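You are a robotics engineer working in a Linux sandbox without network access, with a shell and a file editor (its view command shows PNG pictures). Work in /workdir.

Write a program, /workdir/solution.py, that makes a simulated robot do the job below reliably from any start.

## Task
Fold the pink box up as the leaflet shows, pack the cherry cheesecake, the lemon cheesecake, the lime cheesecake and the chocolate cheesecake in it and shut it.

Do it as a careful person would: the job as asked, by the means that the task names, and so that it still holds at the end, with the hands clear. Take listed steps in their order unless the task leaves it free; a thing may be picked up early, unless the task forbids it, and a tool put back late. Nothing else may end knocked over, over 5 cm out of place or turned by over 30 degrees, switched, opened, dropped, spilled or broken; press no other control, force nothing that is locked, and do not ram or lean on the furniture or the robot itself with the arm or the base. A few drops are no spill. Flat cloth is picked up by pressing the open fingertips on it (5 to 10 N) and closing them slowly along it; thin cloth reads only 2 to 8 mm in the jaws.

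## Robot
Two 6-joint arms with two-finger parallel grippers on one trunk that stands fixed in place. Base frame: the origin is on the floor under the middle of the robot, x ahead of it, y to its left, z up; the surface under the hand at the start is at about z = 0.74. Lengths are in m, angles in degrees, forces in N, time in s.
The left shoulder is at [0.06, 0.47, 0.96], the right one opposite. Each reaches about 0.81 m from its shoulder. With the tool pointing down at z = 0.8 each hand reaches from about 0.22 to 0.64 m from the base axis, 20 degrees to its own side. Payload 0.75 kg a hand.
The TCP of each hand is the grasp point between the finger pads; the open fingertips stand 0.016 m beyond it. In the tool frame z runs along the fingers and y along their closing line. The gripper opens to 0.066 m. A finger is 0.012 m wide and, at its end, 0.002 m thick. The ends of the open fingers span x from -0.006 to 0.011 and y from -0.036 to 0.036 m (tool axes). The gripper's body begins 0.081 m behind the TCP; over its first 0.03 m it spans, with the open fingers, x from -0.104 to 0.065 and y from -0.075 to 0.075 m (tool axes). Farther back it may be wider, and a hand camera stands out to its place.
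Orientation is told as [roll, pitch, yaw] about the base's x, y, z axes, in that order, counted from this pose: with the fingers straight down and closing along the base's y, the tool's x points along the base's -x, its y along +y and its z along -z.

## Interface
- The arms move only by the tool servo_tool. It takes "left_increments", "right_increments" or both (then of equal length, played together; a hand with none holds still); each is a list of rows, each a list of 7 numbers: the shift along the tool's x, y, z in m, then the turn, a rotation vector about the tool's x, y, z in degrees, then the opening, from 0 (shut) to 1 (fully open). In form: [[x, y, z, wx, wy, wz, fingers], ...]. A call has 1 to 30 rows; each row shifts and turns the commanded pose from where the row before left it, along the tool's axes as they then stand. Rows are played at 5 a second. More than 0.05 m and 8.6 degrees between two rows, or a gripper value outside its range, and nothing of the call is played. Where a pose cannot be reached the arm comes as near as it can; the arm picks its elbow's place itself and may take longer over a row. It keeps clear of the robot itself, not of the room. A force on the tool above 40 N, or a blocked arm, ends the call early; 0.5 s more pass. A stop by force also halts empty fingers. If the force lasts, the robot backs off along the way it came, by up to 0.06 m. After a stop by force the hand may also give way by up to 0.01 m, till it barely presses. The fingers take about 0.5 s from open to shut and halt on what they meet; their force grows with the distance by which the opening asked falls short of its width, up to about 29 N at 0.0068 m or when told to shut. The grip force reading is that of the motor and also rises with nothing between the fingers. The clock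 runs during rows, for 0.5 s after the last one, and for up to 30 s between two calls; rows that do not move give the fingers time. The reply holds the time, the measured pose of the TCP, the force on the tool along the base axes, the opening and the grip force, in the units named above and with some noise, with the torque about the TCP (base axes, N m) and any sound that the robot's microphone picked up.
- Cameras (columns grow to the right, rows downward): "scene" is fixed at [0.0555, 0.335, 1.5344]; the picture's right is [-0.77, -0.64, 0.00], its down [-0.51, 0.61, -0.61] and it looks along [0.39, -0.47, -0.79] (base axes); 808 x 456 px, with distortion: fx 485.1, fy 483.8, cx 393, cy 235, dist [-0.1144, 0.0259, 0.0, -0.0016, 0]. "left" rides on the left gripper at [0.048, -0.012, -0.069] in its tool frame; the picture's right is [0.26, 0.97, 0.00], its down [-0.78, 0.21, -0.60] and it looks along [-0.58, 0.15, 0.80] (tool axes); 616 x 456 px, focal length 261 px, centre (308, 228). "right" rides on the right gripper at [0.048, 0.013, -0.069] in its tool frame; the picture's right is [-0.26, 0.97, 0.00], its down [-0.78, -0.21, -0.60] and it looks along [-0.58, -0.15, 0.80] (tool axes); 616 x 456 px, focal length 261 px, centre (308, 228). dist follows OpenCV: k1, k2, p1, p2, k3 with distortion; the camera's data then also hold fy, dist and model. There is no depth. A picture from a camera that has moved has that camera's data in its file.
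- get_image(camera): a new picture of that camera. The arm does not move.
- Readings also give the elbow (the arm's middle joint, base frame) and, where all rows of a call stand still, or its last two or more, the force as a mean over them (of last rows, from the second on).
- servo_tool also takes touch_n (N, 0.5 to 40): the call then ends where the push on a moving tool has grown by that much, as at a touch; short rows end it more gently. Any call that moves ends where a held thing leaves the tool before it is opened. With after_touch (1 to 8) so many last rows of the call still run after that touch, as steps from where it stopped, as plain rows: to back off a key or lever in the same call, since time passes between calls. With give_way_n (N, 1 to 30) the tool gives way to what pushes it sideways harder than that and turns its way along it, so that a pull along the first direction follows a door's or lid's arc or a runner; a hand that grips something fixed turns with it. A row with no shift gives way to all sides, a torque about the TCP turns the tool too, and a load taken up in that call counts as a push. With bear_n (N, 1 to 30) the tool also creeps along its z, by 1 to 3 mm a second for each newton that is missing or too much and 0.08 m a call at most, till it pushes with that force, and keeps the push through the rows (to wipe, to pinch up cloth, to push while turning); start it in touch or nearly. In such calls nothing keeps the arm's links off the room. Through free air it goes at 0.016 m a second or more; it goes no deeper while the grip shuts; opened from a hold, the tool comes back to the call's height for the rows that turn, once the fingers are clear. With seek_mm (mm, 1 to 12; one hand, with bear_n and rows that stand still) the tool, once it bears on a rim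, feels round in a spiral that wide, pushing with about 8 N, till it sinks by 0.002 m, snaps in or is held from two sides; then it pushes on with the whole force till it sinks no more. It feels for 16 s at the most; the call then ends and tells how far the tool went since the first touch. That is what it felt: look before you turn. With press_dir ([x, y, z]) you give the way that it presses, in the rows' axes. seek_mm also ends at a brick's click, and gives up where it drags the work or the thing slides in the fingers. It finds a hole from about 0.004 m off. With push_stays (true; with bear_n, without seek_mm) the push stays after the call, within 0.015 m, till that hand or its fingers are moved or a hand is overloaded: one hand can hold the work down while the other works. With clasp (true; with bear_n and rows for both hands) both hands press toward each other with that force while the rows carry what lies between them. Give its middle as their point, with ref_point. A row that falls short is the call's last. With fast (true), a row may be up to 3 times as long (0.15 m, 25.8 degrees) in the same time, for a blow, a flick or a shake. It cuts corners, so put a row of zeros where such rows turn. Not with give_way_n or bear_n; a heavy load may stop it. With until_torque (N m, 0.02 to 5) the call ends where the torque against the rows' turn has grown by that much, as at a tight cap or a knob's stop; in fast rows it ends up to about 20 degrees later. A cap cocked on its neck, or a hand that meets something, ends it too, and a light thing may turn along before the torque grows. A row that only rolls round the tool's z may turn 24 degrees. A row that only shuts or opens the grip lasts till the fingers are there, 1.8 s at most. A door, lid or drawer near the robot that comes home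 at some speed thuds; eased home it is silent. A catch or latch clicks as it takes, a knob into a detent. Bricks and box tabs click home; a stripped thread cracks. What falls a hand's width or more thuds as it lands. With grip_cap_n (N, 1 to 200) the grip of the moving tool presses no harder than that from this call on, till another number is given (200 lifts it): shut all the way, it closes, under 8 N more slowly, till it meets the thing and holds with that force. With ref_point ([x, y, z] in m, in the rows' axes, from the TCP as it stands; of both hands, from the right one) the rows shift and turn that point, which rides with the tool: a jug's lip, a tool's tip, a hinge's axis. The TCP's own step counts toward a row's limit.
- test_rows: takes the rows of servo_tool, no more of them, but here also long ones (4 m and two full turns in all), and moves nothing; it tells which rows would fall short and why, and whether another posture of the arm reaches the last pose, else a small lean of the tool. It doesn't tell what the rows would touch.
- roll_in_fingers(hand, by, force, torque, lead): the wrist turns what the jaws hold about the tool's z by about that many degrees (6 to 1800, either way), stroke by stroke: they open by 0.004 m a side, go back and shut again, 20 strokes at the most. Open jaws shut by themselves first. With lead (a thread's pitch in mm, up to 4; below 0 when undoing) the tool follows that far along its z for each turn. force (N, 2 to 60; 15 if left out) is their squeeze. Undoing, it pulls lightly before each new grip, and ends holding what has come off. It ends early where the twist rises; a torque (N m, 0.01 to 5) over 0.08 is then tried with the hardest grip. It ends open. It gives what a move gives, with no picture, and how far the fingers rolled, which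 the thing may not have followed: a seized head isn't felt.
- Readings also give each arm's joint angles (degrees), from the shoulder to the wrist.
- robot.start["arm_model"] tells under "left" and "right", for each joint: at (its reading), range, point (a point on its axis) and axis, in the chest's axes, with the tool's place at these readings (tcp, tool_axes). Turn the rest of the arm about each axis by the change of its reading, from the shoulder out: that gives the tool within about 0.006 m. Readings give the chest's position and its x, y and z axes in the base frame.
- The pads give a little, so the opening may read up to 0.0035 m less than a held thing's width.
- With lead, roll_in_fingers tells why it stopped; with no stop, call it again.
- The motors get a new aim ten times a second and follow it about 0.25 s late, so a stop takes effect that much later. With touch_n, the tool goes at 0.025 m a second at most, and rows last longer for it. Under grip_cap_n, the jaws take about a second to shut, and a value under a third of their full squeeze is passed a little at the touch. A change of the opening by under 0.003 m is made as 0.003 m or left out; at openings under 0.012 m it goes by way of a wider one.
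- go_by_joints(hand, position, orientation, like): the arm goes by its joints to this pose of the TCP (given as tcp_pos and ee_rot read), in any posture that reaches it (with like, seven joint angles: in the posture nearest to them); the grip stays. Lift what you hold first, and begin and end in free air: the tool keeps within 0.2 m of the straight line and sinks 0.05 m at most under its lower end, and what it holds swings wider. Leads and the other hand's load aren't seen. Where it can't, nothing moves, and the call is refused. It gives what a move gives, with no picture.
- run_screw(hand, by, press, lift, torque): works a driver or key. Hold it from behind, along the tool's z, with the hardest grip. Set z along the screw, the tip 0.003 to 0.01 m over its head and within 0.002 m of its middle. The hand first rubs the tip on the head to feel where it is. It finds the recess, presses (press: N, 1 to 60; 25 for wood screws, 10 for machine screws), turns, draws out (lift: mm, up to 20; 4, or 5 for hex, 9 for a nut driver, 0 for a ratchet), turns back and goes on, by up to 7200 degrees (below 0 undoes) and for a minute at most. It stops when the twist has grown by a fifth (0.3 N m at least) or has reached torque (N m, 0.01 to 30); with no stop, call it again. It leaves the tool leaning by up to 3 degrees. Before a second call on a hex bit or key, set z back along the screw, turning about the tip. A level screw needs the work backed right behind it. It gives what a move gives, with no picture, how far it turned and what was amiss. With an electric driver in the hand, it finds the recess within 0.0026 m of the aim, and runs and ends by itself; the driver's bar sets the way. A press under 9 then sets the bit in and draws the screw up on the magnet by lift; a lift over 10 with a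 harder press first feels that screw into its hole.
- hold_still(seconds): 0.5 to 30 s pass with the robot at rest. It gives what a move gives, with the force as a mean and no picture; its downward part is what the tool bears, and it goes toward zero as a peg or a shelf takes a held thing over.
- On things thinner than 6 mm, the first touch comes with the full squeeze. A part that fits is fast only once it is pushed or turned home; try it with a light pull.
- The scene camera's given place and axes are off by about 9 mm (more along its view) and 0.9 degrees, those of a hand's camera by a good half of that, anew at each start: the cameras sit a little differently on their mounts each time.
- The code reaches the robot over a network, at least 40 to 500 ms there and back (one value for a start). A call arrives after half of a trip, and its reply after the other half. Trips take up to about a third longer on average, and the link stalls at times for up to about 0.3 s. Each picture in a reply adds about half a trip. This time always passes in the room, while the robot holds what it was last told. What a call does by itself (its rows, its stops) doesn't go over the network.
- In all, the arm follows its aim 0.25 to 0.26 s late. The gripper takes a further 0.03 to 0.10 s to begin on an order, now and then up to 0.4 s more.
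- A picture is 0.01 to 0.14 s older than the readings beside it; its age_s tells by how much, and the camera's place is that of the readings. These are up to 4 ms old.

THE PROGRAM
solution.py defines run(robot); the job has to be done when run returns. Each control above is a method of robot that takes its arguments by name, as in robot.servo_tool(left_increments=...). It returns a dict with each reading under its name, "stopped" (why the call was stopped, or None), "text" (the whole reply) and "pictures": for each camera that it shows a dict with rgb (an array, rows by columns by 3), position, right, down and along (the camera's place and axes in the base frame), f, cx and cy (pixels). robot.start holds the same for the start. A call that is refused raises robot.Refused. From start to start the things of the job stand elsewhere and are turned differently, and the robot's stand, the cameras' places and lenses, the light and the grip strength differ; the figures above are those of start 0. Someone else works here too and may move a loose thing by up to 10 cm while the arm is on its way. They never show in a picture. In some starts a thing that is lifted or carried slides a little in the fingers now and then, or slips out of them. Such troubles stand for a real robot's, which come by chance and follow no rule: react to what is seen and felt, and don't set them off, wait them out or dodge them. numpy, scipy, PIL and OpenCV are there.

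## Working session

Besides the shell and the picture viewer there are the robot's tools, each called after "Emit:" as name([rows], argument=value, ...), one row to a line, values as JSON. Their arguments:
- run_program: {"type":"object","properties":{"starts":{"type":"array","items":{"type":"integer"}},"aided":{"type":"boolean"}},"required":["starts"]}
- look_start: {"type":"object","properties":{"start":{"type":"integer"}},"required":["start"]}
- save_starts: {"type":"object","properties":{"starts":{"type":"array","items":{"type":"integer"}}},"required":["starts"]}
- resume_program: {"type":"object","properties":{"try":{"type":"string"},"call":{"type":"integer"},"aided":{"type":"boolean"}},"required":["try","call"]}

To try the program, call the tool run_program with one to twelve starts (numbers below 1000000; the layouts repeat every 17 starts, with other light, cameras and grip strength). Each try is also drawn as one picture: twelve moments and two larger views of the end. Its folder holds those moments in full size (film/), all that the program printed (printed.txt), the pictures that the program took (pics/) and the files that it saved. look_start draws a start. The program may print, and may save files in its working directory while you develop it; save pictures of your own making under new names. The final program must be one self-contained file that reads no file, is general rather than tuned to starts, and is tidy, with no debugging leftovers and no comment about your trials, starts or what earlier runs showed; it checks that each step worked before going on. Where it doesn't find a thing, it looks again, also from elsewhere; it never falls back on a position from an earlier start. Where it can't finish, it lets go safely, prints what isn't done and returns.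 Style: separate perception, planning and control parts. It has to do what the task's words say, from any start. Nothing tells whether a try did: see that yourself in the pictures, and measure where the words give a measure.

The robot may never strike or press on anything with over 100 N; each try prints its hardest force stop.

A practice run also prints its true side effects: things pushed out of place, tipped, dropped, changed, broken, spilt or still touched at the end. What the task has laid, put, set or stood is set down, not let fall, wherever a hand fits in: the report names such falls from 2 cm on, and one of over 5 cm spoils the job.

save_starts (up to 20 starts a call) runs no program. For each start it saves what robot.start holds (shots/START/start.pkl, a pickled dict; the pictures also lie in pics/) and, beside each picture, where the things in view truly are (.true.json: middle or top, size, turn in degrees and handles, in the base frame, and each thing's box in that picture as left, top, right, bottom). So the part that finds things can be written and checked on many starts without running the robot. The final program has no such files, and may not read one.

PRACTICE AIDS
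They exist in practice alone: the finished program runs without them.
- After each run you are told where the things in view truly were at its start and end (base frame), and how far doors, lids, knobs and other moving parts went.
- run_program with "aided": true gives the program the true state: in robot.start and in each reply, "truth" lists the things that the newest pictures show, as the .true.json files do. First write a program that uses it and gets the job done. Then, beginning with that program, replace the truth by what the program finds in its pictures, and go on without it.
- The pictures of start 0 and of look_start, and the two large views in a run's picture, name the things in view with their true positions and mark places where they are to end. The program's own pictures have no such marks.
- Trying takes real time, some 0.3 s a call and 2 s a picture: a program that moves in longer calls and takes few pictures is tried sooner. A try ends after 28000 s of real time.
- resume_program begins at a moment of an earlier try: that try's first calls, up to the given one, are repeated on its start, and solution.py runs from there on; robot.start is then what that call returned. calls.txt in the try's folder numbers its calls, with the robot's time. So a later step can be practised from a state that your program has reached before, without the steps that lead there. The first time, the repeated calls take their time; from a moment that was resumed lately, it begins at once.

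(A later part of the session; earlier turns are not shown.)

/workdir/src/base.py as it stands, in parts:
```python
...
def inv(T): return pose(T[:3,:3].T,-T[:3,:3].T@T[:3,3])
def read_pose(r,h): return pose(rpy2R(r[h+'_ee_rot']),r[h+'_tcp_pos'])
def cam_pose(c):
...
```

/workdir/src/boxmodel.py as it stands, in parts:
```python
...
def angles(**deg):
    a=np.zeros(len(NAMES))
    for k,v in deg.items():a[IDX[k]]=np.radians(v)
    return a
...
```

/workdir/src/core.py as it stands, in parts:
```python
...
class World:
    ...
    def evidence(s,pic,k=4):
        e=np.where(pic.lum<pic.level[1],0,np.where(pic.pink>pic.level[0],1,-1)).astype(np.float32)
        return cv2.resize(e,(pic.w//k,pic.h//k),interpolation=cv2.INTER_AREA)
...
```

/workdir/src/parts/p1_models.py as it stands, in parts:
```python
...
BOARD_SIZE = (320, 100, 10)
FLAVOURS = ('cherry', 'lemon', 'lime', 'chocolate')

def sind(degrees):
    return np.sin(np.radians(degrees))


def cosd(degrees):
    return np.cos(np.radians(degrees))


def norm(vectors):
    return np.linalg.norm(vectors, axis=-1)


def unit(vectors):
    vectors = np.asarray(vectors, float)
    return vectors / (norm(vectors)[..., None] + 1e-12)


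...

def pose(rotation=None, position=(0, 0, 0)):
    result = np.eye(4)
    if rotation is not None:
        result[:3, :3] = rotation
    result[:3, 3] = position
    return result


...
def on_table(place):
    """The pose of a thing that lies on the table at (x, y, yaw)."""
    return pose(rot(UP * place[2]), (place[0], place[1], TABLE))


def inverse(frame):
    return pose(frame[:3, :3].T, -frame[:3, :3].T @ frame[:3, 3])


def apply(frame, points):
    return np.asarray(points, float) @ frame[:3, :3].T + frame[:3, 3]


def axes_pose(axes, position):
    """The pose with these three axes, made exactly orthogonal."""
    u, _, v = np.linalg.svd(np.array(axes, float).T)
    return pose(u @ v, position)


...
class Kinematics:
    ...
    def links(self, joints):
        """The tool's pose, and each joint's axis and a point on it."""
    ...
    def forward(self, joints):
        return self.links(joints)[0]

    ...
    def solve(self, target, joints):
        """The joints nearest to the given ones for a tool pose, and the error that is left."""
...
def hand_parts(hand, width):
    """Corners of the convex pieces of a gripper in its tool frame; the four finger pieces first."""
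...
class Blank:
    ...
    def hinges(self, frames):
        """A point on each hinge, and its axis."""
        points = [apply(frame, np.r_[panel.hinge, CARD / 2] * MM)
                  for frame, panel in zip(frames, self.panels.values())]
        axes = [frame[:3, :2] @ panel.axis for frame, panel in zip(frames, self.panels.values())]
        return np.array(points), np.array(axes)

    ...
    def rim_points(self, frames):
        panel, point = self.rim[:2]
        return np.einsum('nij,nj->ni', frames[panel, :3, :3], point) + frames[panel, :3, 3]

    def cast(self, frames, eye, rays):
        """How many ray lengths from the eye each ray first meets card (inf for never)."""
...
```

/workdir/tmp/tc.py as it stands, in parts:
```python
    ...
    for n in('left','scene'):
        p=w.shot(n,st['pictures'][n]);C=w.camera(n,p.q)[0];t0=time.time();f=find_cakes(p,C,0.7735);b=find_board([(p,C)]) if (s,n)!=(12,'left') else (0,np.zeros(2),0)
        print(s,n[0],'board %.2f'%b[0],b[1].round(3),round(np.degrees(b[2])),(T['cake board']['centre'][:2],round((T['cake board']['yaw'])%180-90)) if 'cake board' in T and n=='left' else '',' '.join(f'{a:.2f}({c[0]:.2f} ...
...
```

```bash
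cd /workdir/src/parts
cat > p2_perception.py <<'EOF'


# ==================================================================================================
# Perception: pictures, the box's outline, the state of the world, the cakes and their board
# ==================================================================================================

def camera_pose(data):
    return axes_pose([data['right'], data['down'], data['along']], data['position'])


def tool_pose(reply, hand):
    turn = Rotation.from_euler('xyz', reply[hand + '_ee_rot'], degrees=True).as_matrix()
    return pose(turn @ FINGERS_DOWN, reply[hand + '_tcp_pos'])


class Picture:
    """A camera's picture with its lens, and with its pixels sorted into card, robot and others."""

    SHRINK = 4                               # silhouettes are compared at this reduction

    def __init__(self, camera, data):
        rgb = np.asarray(data['rgb'], np.float32)
        self.camera, self.joints = camera, None
        self.height, self.width = rgb.shape[:2]
        self.focal = np.array([data['f'], data.get('fy', data['f'])])
        self.centre = np.array([data['cx'], data['cy']]) - 0.5
        self.distortion = None if data.get('dist') is None else np.array(data['dist'], float)
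        self.colour = cv2.GaussianBlur(rgb, (0, 0), 0.7)
        smooth = cv2.GaussianBlur(rgb, (0, 0), 1.0)
        self.pink = np.log(smooth + 4) @ np.float32([1, -2, 1])
        self.light = np.ascontiguousarray(smooth[..., 0])

        lit = self.light > 0.3 * np.percentile(self.light, 90)
        counts, bins = np.histogram(self.pink[lit], np.arange(0.2, 0.56, 0.02))
        typical = bins[np.argmax(counts)] + 0.01
        card = lit & (np.abs(self.pink - typical) < 0.06)
        self.card_pink = typical - 0.13
        self.dark = 0.25 * np.median(self.light[card]) if card.any() else 30
        self.robot = self.evidence = None

    def mask_robot(self, pieces):
        """Blank out the grippers, given as convex pieces in the camera's frame."""
        mask = np.zeros((self.height, self.width), np.uint8)
        for corners in pieces:
            if corners[:, 2].min() > 0.012:
                pixels = np.clip(self.pixel(corners), -3000, 3000).astype(np.int32)
                cv2.fillConvexPoly(mask, cv2.convexHull(pixels), 1)
        self.robot = cv2.dilate(mask, np.ones((5, 5), np.uint8)).astype(np.float32)
        self.light[(self.robot > 0) & (self.pink < self.card_pink)] = 0
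        votes = np.where(self.light < self.dark, 0, np.where(self.pink > self.card_pink, 1, -1))
        size = (self.width // self.SHRINK, self.height // self.SHRINK)
        self.evidence = cv2.resize(np.float32(votes), size, interpolation=cv2.INTER_AREA)

    def pixel(self, points):
        """Where points in the camera's frame are pictured."""
        flat = points[..., :2] / np.maximum(points[..., 2:], 1e-3)
        if self.distortion is not None:
            k1, k2, p1, p2, k3 = self.distortion
            x, y, r = flat[..., 0], flat[..., 1], np.minimum(dot(flat, flat), 2.0)
            skew = [2 * p1 * x * y + p2 * (r + 2 * x * x), p1 * (r + 2 * y * y) + 2 * p2 * x * y]
            flat = flat * (1 + k1 * r + k2 * r ** 2 + k3 * r ** 3)[..., None] + np.stack(skew, -1)
        return flat * self.focal + self.centre

    def inside(self, pixels, margin=2):
        corner = np.array([self.width, self.height]) - 1
        return np.all((pixels > margin) & (pixels < corner - margin), axis=-1)

    def shows(self, points, margin=2):
        depth = points[..., 2]
        ahead = (depth > 0.03) & (np.abs(points[..., :2]).max(-1) < 1.3 * depth)
        return ahead & self.inside(self.pixel(points), margin)

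    @staticmethod
    def sample(image, pixels):
        """An image's values at a two-dimensional array of pixels."""
        if not pixels.size:
            return np.zeros(pixels.shape[:2] + image.shape[2:])
        return cv2.remap(image, np.float32(pixels), None, cv2.INTER_LINEAR,
                         borderMode=cv2.BORDER_REPLICATE)

    def silhouette(self, frames):
        """The reduced mask of the card, whose panels' frames are given in the camera's."""
        mask = np.zeros(self.evidence.shape, np.uint8)
        for piece in BLANK.pieces:
            frame = frames[piece.panel]
            corners = piece.corners @ frame[:3, :2].T + frame[:3, 3] + frame[:3, 2] * CARD * MM / 2
            if corners[:, 2].max() > 0.03:
                eighths = np.clip((self.pixel(corners) + 0.5) / self.SHRINK * 8 - 4, -3e4, 3e4)
                cv2.fillConvexPoly(mask, eighths.astype(np.int32), 1, shift=3)
        return mask


Outline = namedtuple('Outline', 'point across pixel normal gain panel outer')


def outline(picture, camera, frames):
    """The visible points of the card's edges, for a camera in the box frame.

    across is the way in which a point has to move to cross its edge in the picture, gain the pixels
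    that it crosses for a metre. An outer point has something other than card behind it.
    """
    panel, _, along, outward, face, hole = BLANK.rim
    eye, axes, turns = camera[:3, 3], camera[:3, :3], frames[panel, :3, :3]
    point = BLANK.rim_points(frames)
    along, outward = (np.einsum('nij,nj->ni', turns, way) for way in (along, outward))
    facing = turns[:, :, 2] * face[:, None]
    keep = (dot(facing, eye - point) > 0) & picture.shows((point - eye) @ axes, 4)
    point, along, outward, facing, panel, hole = (
        values[keep] for values in (point, along, outward, facing, panel, hole))

    ray = point - eye
    across = unit(np.cross(ray, along))
    across *= np.sign(dot(across, outward))[:, None]
    pixel = picture.pixel(ray @ axes)
    tangent, crossing = ((picture.pixel((ray + 1e-4 * way) @ axes) - pixel) / 1e-4
                         for way in (along, across))
    normal = unit(np.c_[tangent[:, 1], -tangent[:, 0]])
    normal *= np.sign(dot(normal, crossing))[:, None]
    gain = dot(normal, crossing) + 1e-6

    cut_face = np.clip(-dot(across, facing), 0, 1) * CARD * MM * gain
    probes = [ray] + [ray + across * ((past + cut_face) / gain)[:, None] for past in (1, 3)]
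    on, near, far = (BLANK.cast(frames, eye, np.vstack(probes)).reshape(3, -1) - 1) * norm(ray)
    outer = np.isinf(near) & np.isinf(far) | hole & (far < 0.004) & (gain > 900)
    step = ~hole & (np.minimum(near, far) > 0.006) & np.isfinite(near + far)
    good = (on > -0.0007) & (outer | step) & (norm(tangent) > 0.25 * gain)
    return Outline(*(v[good] for v in (point, across, pixel, normal, gain, panel, outer)))


def edge_offsets(picture, line, reach):
    """How many pixels from each outline point the pictured edge lies, and the weight of that."""
    steps = np.arange(-reach - 3, reach + 3.01, 0.5)
    pixels = line.pixel[:, None] + steps[:, None] * line.normal[:, None]
    pink, colour = picture.sample(picture.pink, pixels), picture.sample(picture.colour, pixels)
    usable = picture.inside(pixels, 1) & (picture.sample(picture.light, pixels) > picture.dark)
    at = np.arange(6, len(steps) - 6)
    from_card = usable[:, at - 5] & usable[:, at] & usable[:, at + 5] \
        & (pink[:, at - 5] > picture.card_pink)
    fading = (pink[:, at - 3] - pink[:, at + 3]) * (pink[:, at + 5] < picture.card_pink - 0.08)
    shade = np.log(colour[..., 0] + 4)
    shading = np.abs(shade[:, at - 2] - shade[:, at + 2]) * (pink[:, at + 5] > picture.card_pink)
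    strength = np.where(line.outer[:, None], np.maximum(fading, 0), shading) * from_card
    best = np.argmax(strength * np.exp(-0.5 * (steps[at] / (0.8 * reach)) ** 2), axis=1)
    rows = np.arange(len(best))

    window = colour[rows[:, None], best[:, None] + np.arange(1, 12)]
    contrast = (window[:, 0] - window[:, -1])[:, None]
    blend = np.clip(dot(window - window[:, -1:], contrast) / (dot(contrast, contrast) + 1e-6), 0, 1)
    offset = np.where(line.outer, steps[best + 1] + 0.5 * blend.sum(1) - 0.25, steps[best + 6])
    found = strength[rows, best]
    return offset, np.where(line.outer, found > 0.12, 0.5 * (found > 0.05))


def finger_edges(width):
    """Points on the edges of the open fingers, the edges' directions and the ways off them."""
    edges = (((7.4, BLADE, 16), (15.43, 19.41, -24), np.linspace(0.08, 0.75, 14), (1, 0, 0)),
             ((-2.43, 0, 16), (-16.77, 3.91, -24), np.linspace(0.08, 1.2, 18), (-1, -1, 0)),
             ((7.4, 0, 16), (-2.43, 0, 16), np.linspace(0.25, 0.8, 6), (0, -1, 0.3)))
    rows = []
    for side, (start, end, parts, away) in itertools.product((1, -1), edges):
        start, end = ((np.array(p) * MM + [0, width / 2, 0]) * [1, side, 1] for p in (start, end))
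        rows += [(start + part * (end - start), end - start, np.multiply(away, [1, side, 1]))
                 for part in parts]
    return [np.array(column) for column in zip(*rows)]


def robust_update(mean, covariance, start, measure, reaches, noise):
    """An iterated Kalman update that discounts outliers, begun at the state start.

    measure(state, reach) gives the Jacobian, offsets and weights of the edges found within reach.
    Returns the new state, its covariance, and the size of each offset that is left.
    """
    state, information = start.copy(), np.linalg.inv(covariance)
    for reach in reaches:
        jacobian, offset, weight = measure(state, reach)
        change = np.zeros(len(state))
        for width in [reach / 2] + [reach / 4] * 5:
            left = (offset - jacobian @ change) / width
            trust = weight / (1 + left ** 2) ** 2 / max(noise, reach / 5) ** 2
            normal = jacobian.T @ (jacobian * trust[:, None]) + information
            change = np.linalg.solve(
                normal, jacobian.T @ (trust * offset) - information @ (state - mean))
        state += change
    covariance = np.linalg.inv(normal)
    left = np.where(weight > 0, np.abs(offset - jacobian @ change), np.inf)
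    return state, (covariance + covariance.T) / 2, left


@dataclass
class Fit:
    """A state fitted to pictures, and how well they bear it out."""
    state: np.ndarray
    covariance: np.ndarray
    edges: int                               # outline points that are in the open
    matched: int                             # those of them that lie on a pictured edge
    cover: float                             # pink within the silhouette, less what is not pink
    stray: float                             # share of the silhouette that is not pink

    @property
    def good(self):
        return self.matched >= 0.55 * (self.edges - 8) and self.stray < 0.05 and self.cover > 50


class World:
    """One Kalman filter for the arms' errors, the cameras' mounts, the box's place and its folds.

    Each arm has fixed offsets of its joints and offsets that wander as its posture changes.
    """

    OFFSETS = {'left': slice(0, 6), 'right': slice(6, 12)}
    WANDER = {'left': slice(12, 18), 'right': slice(18, 24)}
    MOUNT = {'left': slice(24, 30), 'right': slice(30, 36), 'scene': slice(36, 42)}
    PLACE = [42, 43, 44]
    FOLDS = 45
    WANDER_SIZE = np.radians([0.25, 0.25, 0.3, 0.45, 0.45, 0.4])
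    REACHES = (40, 30, 20, 12, 8, 5, 3, 2.5)

    def __init__(self, start, arms):
        self.arms = arms
        self.scene = camera_pose(start['pictures']['scene'])
        self.last_seen = {hand: arms[hand].joints for hand in HANDS}
        self.board, self.cakes = None, {}
        self.state = np.zeros(self.FOLDS + BLANK.count)
        spread = np.full(len(self.state), 1e-4)
        for hand in HANDS:
            spread[self.OFFSETS[hand]] = np.radians([1.5, 1.2, 1.2, 3, 3, 3])
            spread[self.WANDER[hand]] = self.WANDER_SIZE
            spread[self.MOUNT[hand]] = 0.004, 0.004, 0.007, 0.006, 0.006, 0.006
        spread[self.MOUNT['scene']] = 0.01, 0.01, 0.01, 0.012, 0.012, 0.012
        self.covariance = np.diag(spread ** 2)

    @property
    def place(self):
        return self.state[self.PLACE]

    @property
    def box(self):
        return on_table(self.place)

    @property
    def folds(self):
        return self.state[self.FOLDS:].copy()

    def angle(self, *names):
        """The sum of these folds, in degrees."""
        return float(np.degrees(sum(self.folds[BLANK.index[name]] for name in names)))

    def reset(self, index, value, spread):
        self.state[index] = value
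        self.covariance[index] = self.covariance[:, index] = 0
        self.covariance[index, index] = spread ** 2

    def expect(self, spread, **degrees):
        """Folds were changed, and are now thought to be at these angles."""
        for name, angle in degrees.items():
            self.reset(self.FOLDS + BLANK.index[name], np.radians(angle), np.radians(spread))

    def loosen(self, spread, *names):
        """Folds may have changed by about so many degrees."""
        indices = [self.FOLDS + BLANK.index[name] for name in names]
        self.covariance[indices, indices] += np.radians(spread) ** 2

    def nudge(self, shift, turn, place=None):
        """The box may have moved by about so many millimetres and degrees, or was put at a place."""
        self.covariance[self.PLACE, self.PLACE] += np.array([shift * MM] * 2 + [np.radians(turn)]) ** 2
        if place is not None:
            self.state[self.PLACE] = place

    def memory(self, hand, joints):
        """How much of the wandering offsets still holds at these joints."""
        return np.exp(-norm(joints - self.last_seen[hand]) / 1.2)

    def offsets(self, hand, joints):
        """True joint angles less their readings."""
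        wander = self.state[self.WANDER[hand]] * self.memory(hand, joints)
        return self.state[self.OFFSETS[hand]] + wander

    def tool(self, hand):
        arm = self.arms[hand]
        return arm.kinematics.forward(arm.joints + self.offsets(hand, arm.joints))

    def camera(self, picture, state=None):
        """The true pose of a picture's camera, and its change with the state."""
        state, name = self.state if state is None else state, picture.camera
        jacobian = np.zeros((6, len(state)))
        given = self.scene
        if name in HANDS:
            joints = picture.joints + state[self.OFFSETS[name]] + state[self.WANDER[name]]
            tool, axes, points = self.arms[name].kinematics.links(joints)
            given = tool @ self.arms[name].mount
        error = state[self.MOUNT[name]]
        camera = given @ pose(rot(error[3:]), error[:3])
        jacobian[:, self.MOUNT[name]] = np.kron(np.eye(2), given[:3, :3])
        if name in HANDS:
            by_joint = np.vstack([np.cross(axes, camera[:3, 3] - points).T, axes.T])
            jacobian[:, self.OFFSETS[name]] = jacobian[:, self.WANDER[name]] = by_joint
        return camera, jacobian

    def picture(self, camera, data):
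        """Prepare a new picture, letting the offsets of its arm wander first."""
        picture = Picture(camera, data)
        if camera in HANDS:
            arm, wander = self.arms[camera], self.WANDER[camera]
            picture.joints = arm.kinematics.solve(
                camera_pose(data) @ inverse(arm.mount), arm.joints)[0]
            kept = self.memory(camera, arm.joints)
            self.state[wander] *= kept
            self.covariance[wander] *= kept
            self.covariance[:, wander] *= kept
            self.covariance[wander, wander] += np.diag(
                self.WANDER_SIZE ** 2 * (1 - kept ** 2) + np.radians(0.03) ** 2)
            self.last_seen[camera] = arm.joints
        view = inverse(self.camera(picture)[0])
        picture.mask_robot([apply(view @ self.tool(hand), piece) for hand in HANDS
                            for piece in hand_parts(hand, self.arms[hand].width)])
        return picture

    def fit_mount(self, picture):
        """Correct a hand camera's mount by where it shows its own open fingers."""
        arm, mount = self.arms[picture.camera], self.MOUNT[picture.camera]
        points, along, away = finger_edges(arm.width)
        red = np.ascontiguousarray(picture.colour[..., 0])

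        def pixels(error, shift=0):
            view = inverse(arm.mount @ pose(rot(error[3:]), error[:3]))
            return picture.pixel(apply(view, points + shift))

        def measure(state, reach):
            error = state[mount]
            pixel = pixels(error)
            tangent = pixels(error, 0.01 * along) - pixel
            normal = unit(np.c_[tangent[:, 1], -tangent[:, 0]])
            normal *= np.sign(dot(normal, pixels(error, MM * away) - pixel))[:, None]
            steps = np.arange(-reach - 3, reach + 3.01, 0.5)
            line = picture.sample(red, pixel[:, None] + steps[:, None] * normal[:, None])
            at = np.arange(6, len(steps) - 6)
            rise = np.log((line[:, at + 4] + 10) / (line[:, at - 4] + 10)) * (line[:, at + 4] > 60)
            best = rise.argmax(1)
            window = line[np.arange(len(best))[:, None], best[:, None] + np.arange(13)]
            finger = (window - window[:, -1:]) / (window[:, :1] - window[:, -1:] + 1e-6)
            jacobian = np.zeros((len(points), len(state)))
            jacobian[:, mount] = np.transpose(
                [dot(pixels(error + change) - pixel, normal) / 1e-6 for change in np.eye(6) * 1e-6])
            offset = steps[best] + 0.5 * np.clip(finger, 0, 1).sum(1) - 0.25
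            return jacobian, offset, 1.0 * (rise.max(1) > 0.45)

        state, covariance, left = robust_update(
            self.state, self.covariance, self.state, measure, (45, 30, 20, 12, 6, 3), 0.6)
        good = np.mean(left < 0.8) > 0.6
        if good:
            self.state, self.covariance = state, covariance
        return good

    def silhouettes(self, pictures, cameras, state):
        frames = on_table(state[self.PLACE]) @ BLANK.frames(state[self.FOLDS:])
        return [picture.silhouette(inverse(camera) @ frames)
                for picture, camera in zip(pictures, cameras)]

    def fit(self, pictures, start=None, reach=20):
        """Fit the card's outline to the pictures' edges."""
        lines = {}

        def measure_one(picture, state, reach):
            camera, by_state = self.camera(picture, state)
            box, frames = on_table(state[self.PLACE]), BLANK.frames(state[self.FOLDS:])
            line = lines[picture] = outline(picture, inverse(box) @ camera, frames)
            point, across = apply(box, line.point), line.across @ box[:3, :3].T
            jacobian = -np.c_[across, np.cross(point - camera[:3, 3], across)] @ by_state
            jacobian[:, self.PLACE] = np.c_[across[:, :2], np.cross(line.point, line.across)[:, 2]]
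            pivots, axes = BLANK.hinges(frames)
            swing = np.cross(axes, line.point[:, None] - pivots)
            jacobian[:, self.FOLDS:] = dot(swing, line.across[:, None]) * BLANK.carried_by[line.panel]
            return (jacobian * line.gain[:, None], *edge_offsets(picture, line, reach))

        def measure(state, reach):
            return map(np.concatenate, zip(*(measure_one(p, state, reach) for p in pictures)))

        state, covariance, left = robust_update(
            self.state, self.covariance, self.state if start is None else start, measure,
            [r for r in self.REACHES if r <= reach], 1.2)
        in_the_open = np.concatenate([
            line.outer & (p.sample(p.light, (line.pixel + 2 * line.normal)[:, None])[:, 0] > p.dark)
            for p, line in lines.items()])
        tolerance = np.maximum(1.5, MM * np.concatenate([line.gain for line in lines.values()]))
        masks = self.silhouettes(pictures, [self.camera(p, state)[0] for p in pictures], state)
        votes = np.concatenate([p.evidence[mask > 0] for p, mask in zip(pictures, masks)])
        core = np.concatenate([p.evidence[cv2.erode(mask, None) > 0]
                               for p, mask in zip(pictures, masks)])
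        return Fit(state, covariance, int(in_the_open.sum()),
                   int(np.sum(in_the_open & (left < tolerance))), float(votes.sum()),
                   float(np.sum(core < -0.5) / max(1, np.sum(np.abs(core) > 0.5))))

    def search(self, pictures, start, spans):
        """The state whose silhouette covers the pink best, with some entries free within spans."""
        indices, (low, high) = list(spans), np.array(list(spans.values())).T
        cameras = [self.camera(picture, start)[0] for picture in pictures]
        random = np.random.default_rng(0)

        def filled(values):
            state = start.copy()
            state[indices] = values
            return state

        def cover(values):
            masks = self.silhouettes(pictures, cameras, filled(values))
            departure = np.abs((values - start[indices]) / (high - low)).sum()
            return sum(p.evidence[m > 0].sum() for p, m in zip(pictures, masks)) - 10 * departure

        count = min(12 * len(spans) ** 2 + 12, 240)
        tried = np.vstack([start[indices], random.uniform(low, high, (count, len(spans)))])
        scores = np.array([cover(values) for values in tried])
        for scale in 0.17 * 0.65 ** np.arange(8):
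            best = np.argsort(-scores)[:2 + len(spans)]
            new = tried[random.choice(best, count // 3)]
            changed = random.uniform(size=new.shape) < max(0.5, 3 / len(spans))
            new += changed * random.normal(size=new.shape) * scale * (high - low)
            new = np.clip(new, low, high)
            tried = np.vstack([tried[best], new])
            scores = np.r_[scores[best], [cover(values) for values in new]]
        return filled(tried[np.argmax(scores)]), scores.max()

    def around(self, shift, turn):
        """Spans of the box's place within so many millimetres and degrees."""
        sizes = shift * MM, shift * MM, np.radians(turn)
        return {i: (self.state[i] - size, self.state[i] + size) for i, size in zip(self.PLACE, sizes)}

    def adopt(self, fit):
        if fit.good:
            self.state, self.covariance = fit.state, fit.covariance
        return fit.good

    def refit(self, pictures, guess, indices):
        """Fit from a guess, without what was believed about some entries of the state."""
        before = self.state.copy(), self.covariance.copy()
        for index in indices:
            self.reset(index, guess[index], 0.15 if index >= self.PLACE[2] else 0.03)
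        fit = self.fit(pictures, guess, 30)
        self.state, self.covariance = before
        return fit

    def follow(self, pictures, doubts=None, anywhere=False):
        """Update the box from pictures; doubts gives the range of folds that may be far off."""
        spans = {self.FOLDS + BLANK.index[name]: np.radians(span)
                 for name, span in (doubts or {}).items()}
        fit = self.fit(pictures)
        if spans and fit.good:
            guess, cover = self.search(pictures, fit.state, spans)
            changed = [i for i in spans if abs(guess[i] - fit.state[i]) > np.radians(6)]
            if changed and cover > fit.cover + 15:
                other = self.refit(pictures, guess, changed)
                if other.good and other.cover + other.matched > fit.cover + fit.matched:
                    fit = other
        for shift, turn in ((30, 10), (130, 45)) if anywhere else ():
            if not fit.good:
                free = {**self.around(shift, turn), **spans}
                fit = self.refit(pictures, self.search(pictures, self.state, free)[0], free)
        return self.adopt(fit)

    def align(self, picture):
        """Fit the first picture of a camera whose pose is still several degrees off."""
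        guess = self.search([picture], self.state, self.around(50, 12))[0]
        return self.adopt(self.fit([picture], guess, 30))

    def find_blank(self, pictures):
        """Search the whole table for the flat blank."""
        guesses = []
        for yaw in np.arange(4) * np.pi / 2:
            spans = dict(zip(self.PLACE, ((0.25, 0.65), (-0.45, 0.3), (yaw - 0.9, yaw + 0.9))))
            start = self.state.copy()
            start[self.PLACE] = np.mean(list(spans.values()), axis=1)
            guesses.append(self.search(pictures, start, spans))
        return self.adopt(self.refit(pictures, max(guesses, key=lambda g: g[1])[0], self.PLACE))


def plan_view(picture, camera, height, low, high, cell):
    """A level plane's points, their log colours, and which of them are in the open."""
    axes = [np.arange(a, b, cell) for a, b in zip(low, high)]
    grid = np.stack(np.meshgrid(*axes, [height], indexing='ij'), -1)[:, :, 0]
    points = apply(inverse(camera), grid)
    pixels = picture.pixel(points)
    clear = picture.shows(points) & (picture.sample(picture.robot, pixels) < 0.5)
    return grid, np.log(picture.sample(picture.colour, pixels) + 6), clear


def find_board(views, cell=0.004):
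    """The place of the blue-grey board from (picture, camera) views, or None."""
    votes = 0
    for picture, camera in views:
        grid, colour, clear = plan_view(picture, camera, TABLE + BOARD_SIZE[2] * MM,
                                        (0.15, -0.2), (0.72, 0.36), cell)
        if clear.sum() > 3000:
            clear &= colour[..., 1] > np.median(colour[..., 1][clear]) - 0.7
            blue = colour @ [-1, -1, 2] - 3 * np.maximum(0, colour @ [1, -2, 1] - 0.15)
            votes += clear * np.clip((blue - np.percentile(blue[clear], 35) - 0.75) / 0.3, -1, 1)
    if np.isscalar(votes):
        return None
    x, y = np.meshgrid(*[np.arange(-48, 49) * cell / MM] * 2, indexing='ij')
    best, place = 0.25, None
    for turn in range(-90, 90, 2):
        beyond = np.maximum(np.abs(x * cosd(turn) + y * sind(turn)) - BOARD_SIZE[0] / 2,
                            np.abs(y * cosd(turn) - x * sind(turn)) - BOARD_SIZE[1] / 2)
        kernel = np.where(beyond < 0, 1.0, -1.0 * (beyond < 16)) / np.sum(beyond < 0)
        score = cv2.filter2D(np.float32(votes), -1, np.float32(kernel),
                             borderType=cv2.BORDER_CONSTANT)
        peak = np.unravel_index(score.argmax(), score.shape)
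        if score[peak] > best:
            best, place = score[peak], np.r_[grid[peak][:2], np.radians(turn)]
    return place


Sighting = namedtuple('Sighting', 'score top tint')


def find_cakes(picture, camera, height, low=(0.2, -0.3), high=(0.72, 0.36)):
    """The rings of cream at a height, the clearest first, with their toppings' colour against it."""
    grid, colour, clear = plan_view(picture, camera, height, low, high, MM)
    rows, columns = clear.shape
    margin, bearings = 32, np.arange(24) * 15
    green = np.pad(cv2.GaussianBlur(colour[..., 1], (0, 0), 0.8), margin)
    blue = np.pad(cv2.GaussianBlur(colour[..., 2], (0, 0), 2), margin)
    clear = np.pad(clear, margin)

    def out(image, bearing, *radii):
        corners = [(margin + round(r * cosd(bearing)), margin + round(r * sind(bearing)))
                   for r in radii]
        return np.array([image[i:i + rows:2, j:j + columns:2] for i, j in corners])

    total = seen = 0
    for bearing in bearings:
        edge = out(green, bearing, 19, 21, 23).max(0) - out(green, bearing, 25, 27, 29).min(0)
        topping = out(blue, bearing, 19, 21, 23).max(0) - out(blue, bearing, 11).min(0)
        visible = out(clear, bearing, 20, 28).all(0)
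        total = total + visible * np.clip(np.minimum(edge, topping) / 0.25, -1, 1)
        seen = seen + visible
    score = cv2.GaussianBlur(np.float32(total / np.maximum(seen, 20)), (0, 0), 1)

    colour = np.pad(colour, ((margin, margin), (margin, margin), (0, 0)))
    ring = np.round(20.5 * np.array([cosd(bearings), sind(bearings)])).astype(int)
    sightings = []
    while score.max() > 0.5:
        i, j = np.unravel_index(score.argmax(), score.shape)
        u, v = margin + 2 * i, margin + 2 * j
        tint = np.median(colour[u - 9:u + 10, v - 9:v + 10], axis=(0, 1)) \
            - np.median(colour[u + ring[0], v + ring[1]], axis=0)
        sightings.append(Sighting(float(score[i, j]), grid[2 * i, 2 * j], tint))
        cv2.circle(score, (int(j), int(i)), 20, 0, -1)
    return sightings


def flavour_of(tint):
    """Which cake has a topping of this log colour against its cream."""
    known = {'cherry': (-0.25, -1.15), 'lemon': (0, -0.1), 'lime': (-0.5, -0.25),
             'chocolate': (-1.1, -1.35)}
    weights = np.array([[2, -2], [1, 0]])
    return min(known, key=lambda name: norm(weights @ (tint[:2] - known[name])))


def fit_rim(picture, camera, guess, up=UP):
    """The middle of a cake's top from the edge of its cream, and the share of it that was seen."""
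    bearings = np.arange(60)[:, None] * 6
    first = unit(np.cross(up, [1, 0, 0]))
    spokes = cosd(bearings) * first + sind(bearings) * np.cross(up, first)
    green = np.ascontiguousarray(picture.colour[..., 1])

    def measure(top, reach):
        steps = np.arange(-reach - 1, reach + 1.01, 0.25)
        points = top + (CREAM_RADIUS + steps)[:, None] * spokes[:, None] * MM
        pixels = picture.pixel(apply(inverse(camera), points))
        line = picture.sample(green, pixels)
        drop = (line[:, :-4] - line[:, 4:]) / (line.max(1, keepdims=True) + 10)
        near_peak = np.abs(np.arange(drop.shape[1]) - drop.argmax(1)[:, None]) <= 3
        weight = np.maximum(drop, 0) ** 2 * near_peak + 1e-9
        clear = picture.inside(pixels).all(1) & (picture.sample(picture.robot, pixels).max(1) < 0.5)
        ray = top + CREAM_RADIUS * MM * spokes - camera[:3, 3]
        jacobian = (spokes - up * (dot(ray, spokes) / (ray @ up))[:, None]) / MM
        return jacobian, weight @ steps[2:-2] / weight.sum(1), 1.0 * (clear & (drop.max(1) > 0.08))

    guess = np.array(guess, float)
    top, _, left = robust_update(guess, np.diag([0.02, 0.02, 0.004]) ** 2, guess, measure,
                                 (5, 4, 3, 2), 1.0)
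    return top, float(np.mean(left < 0.6))
EOF
```

```text
(no output)
```

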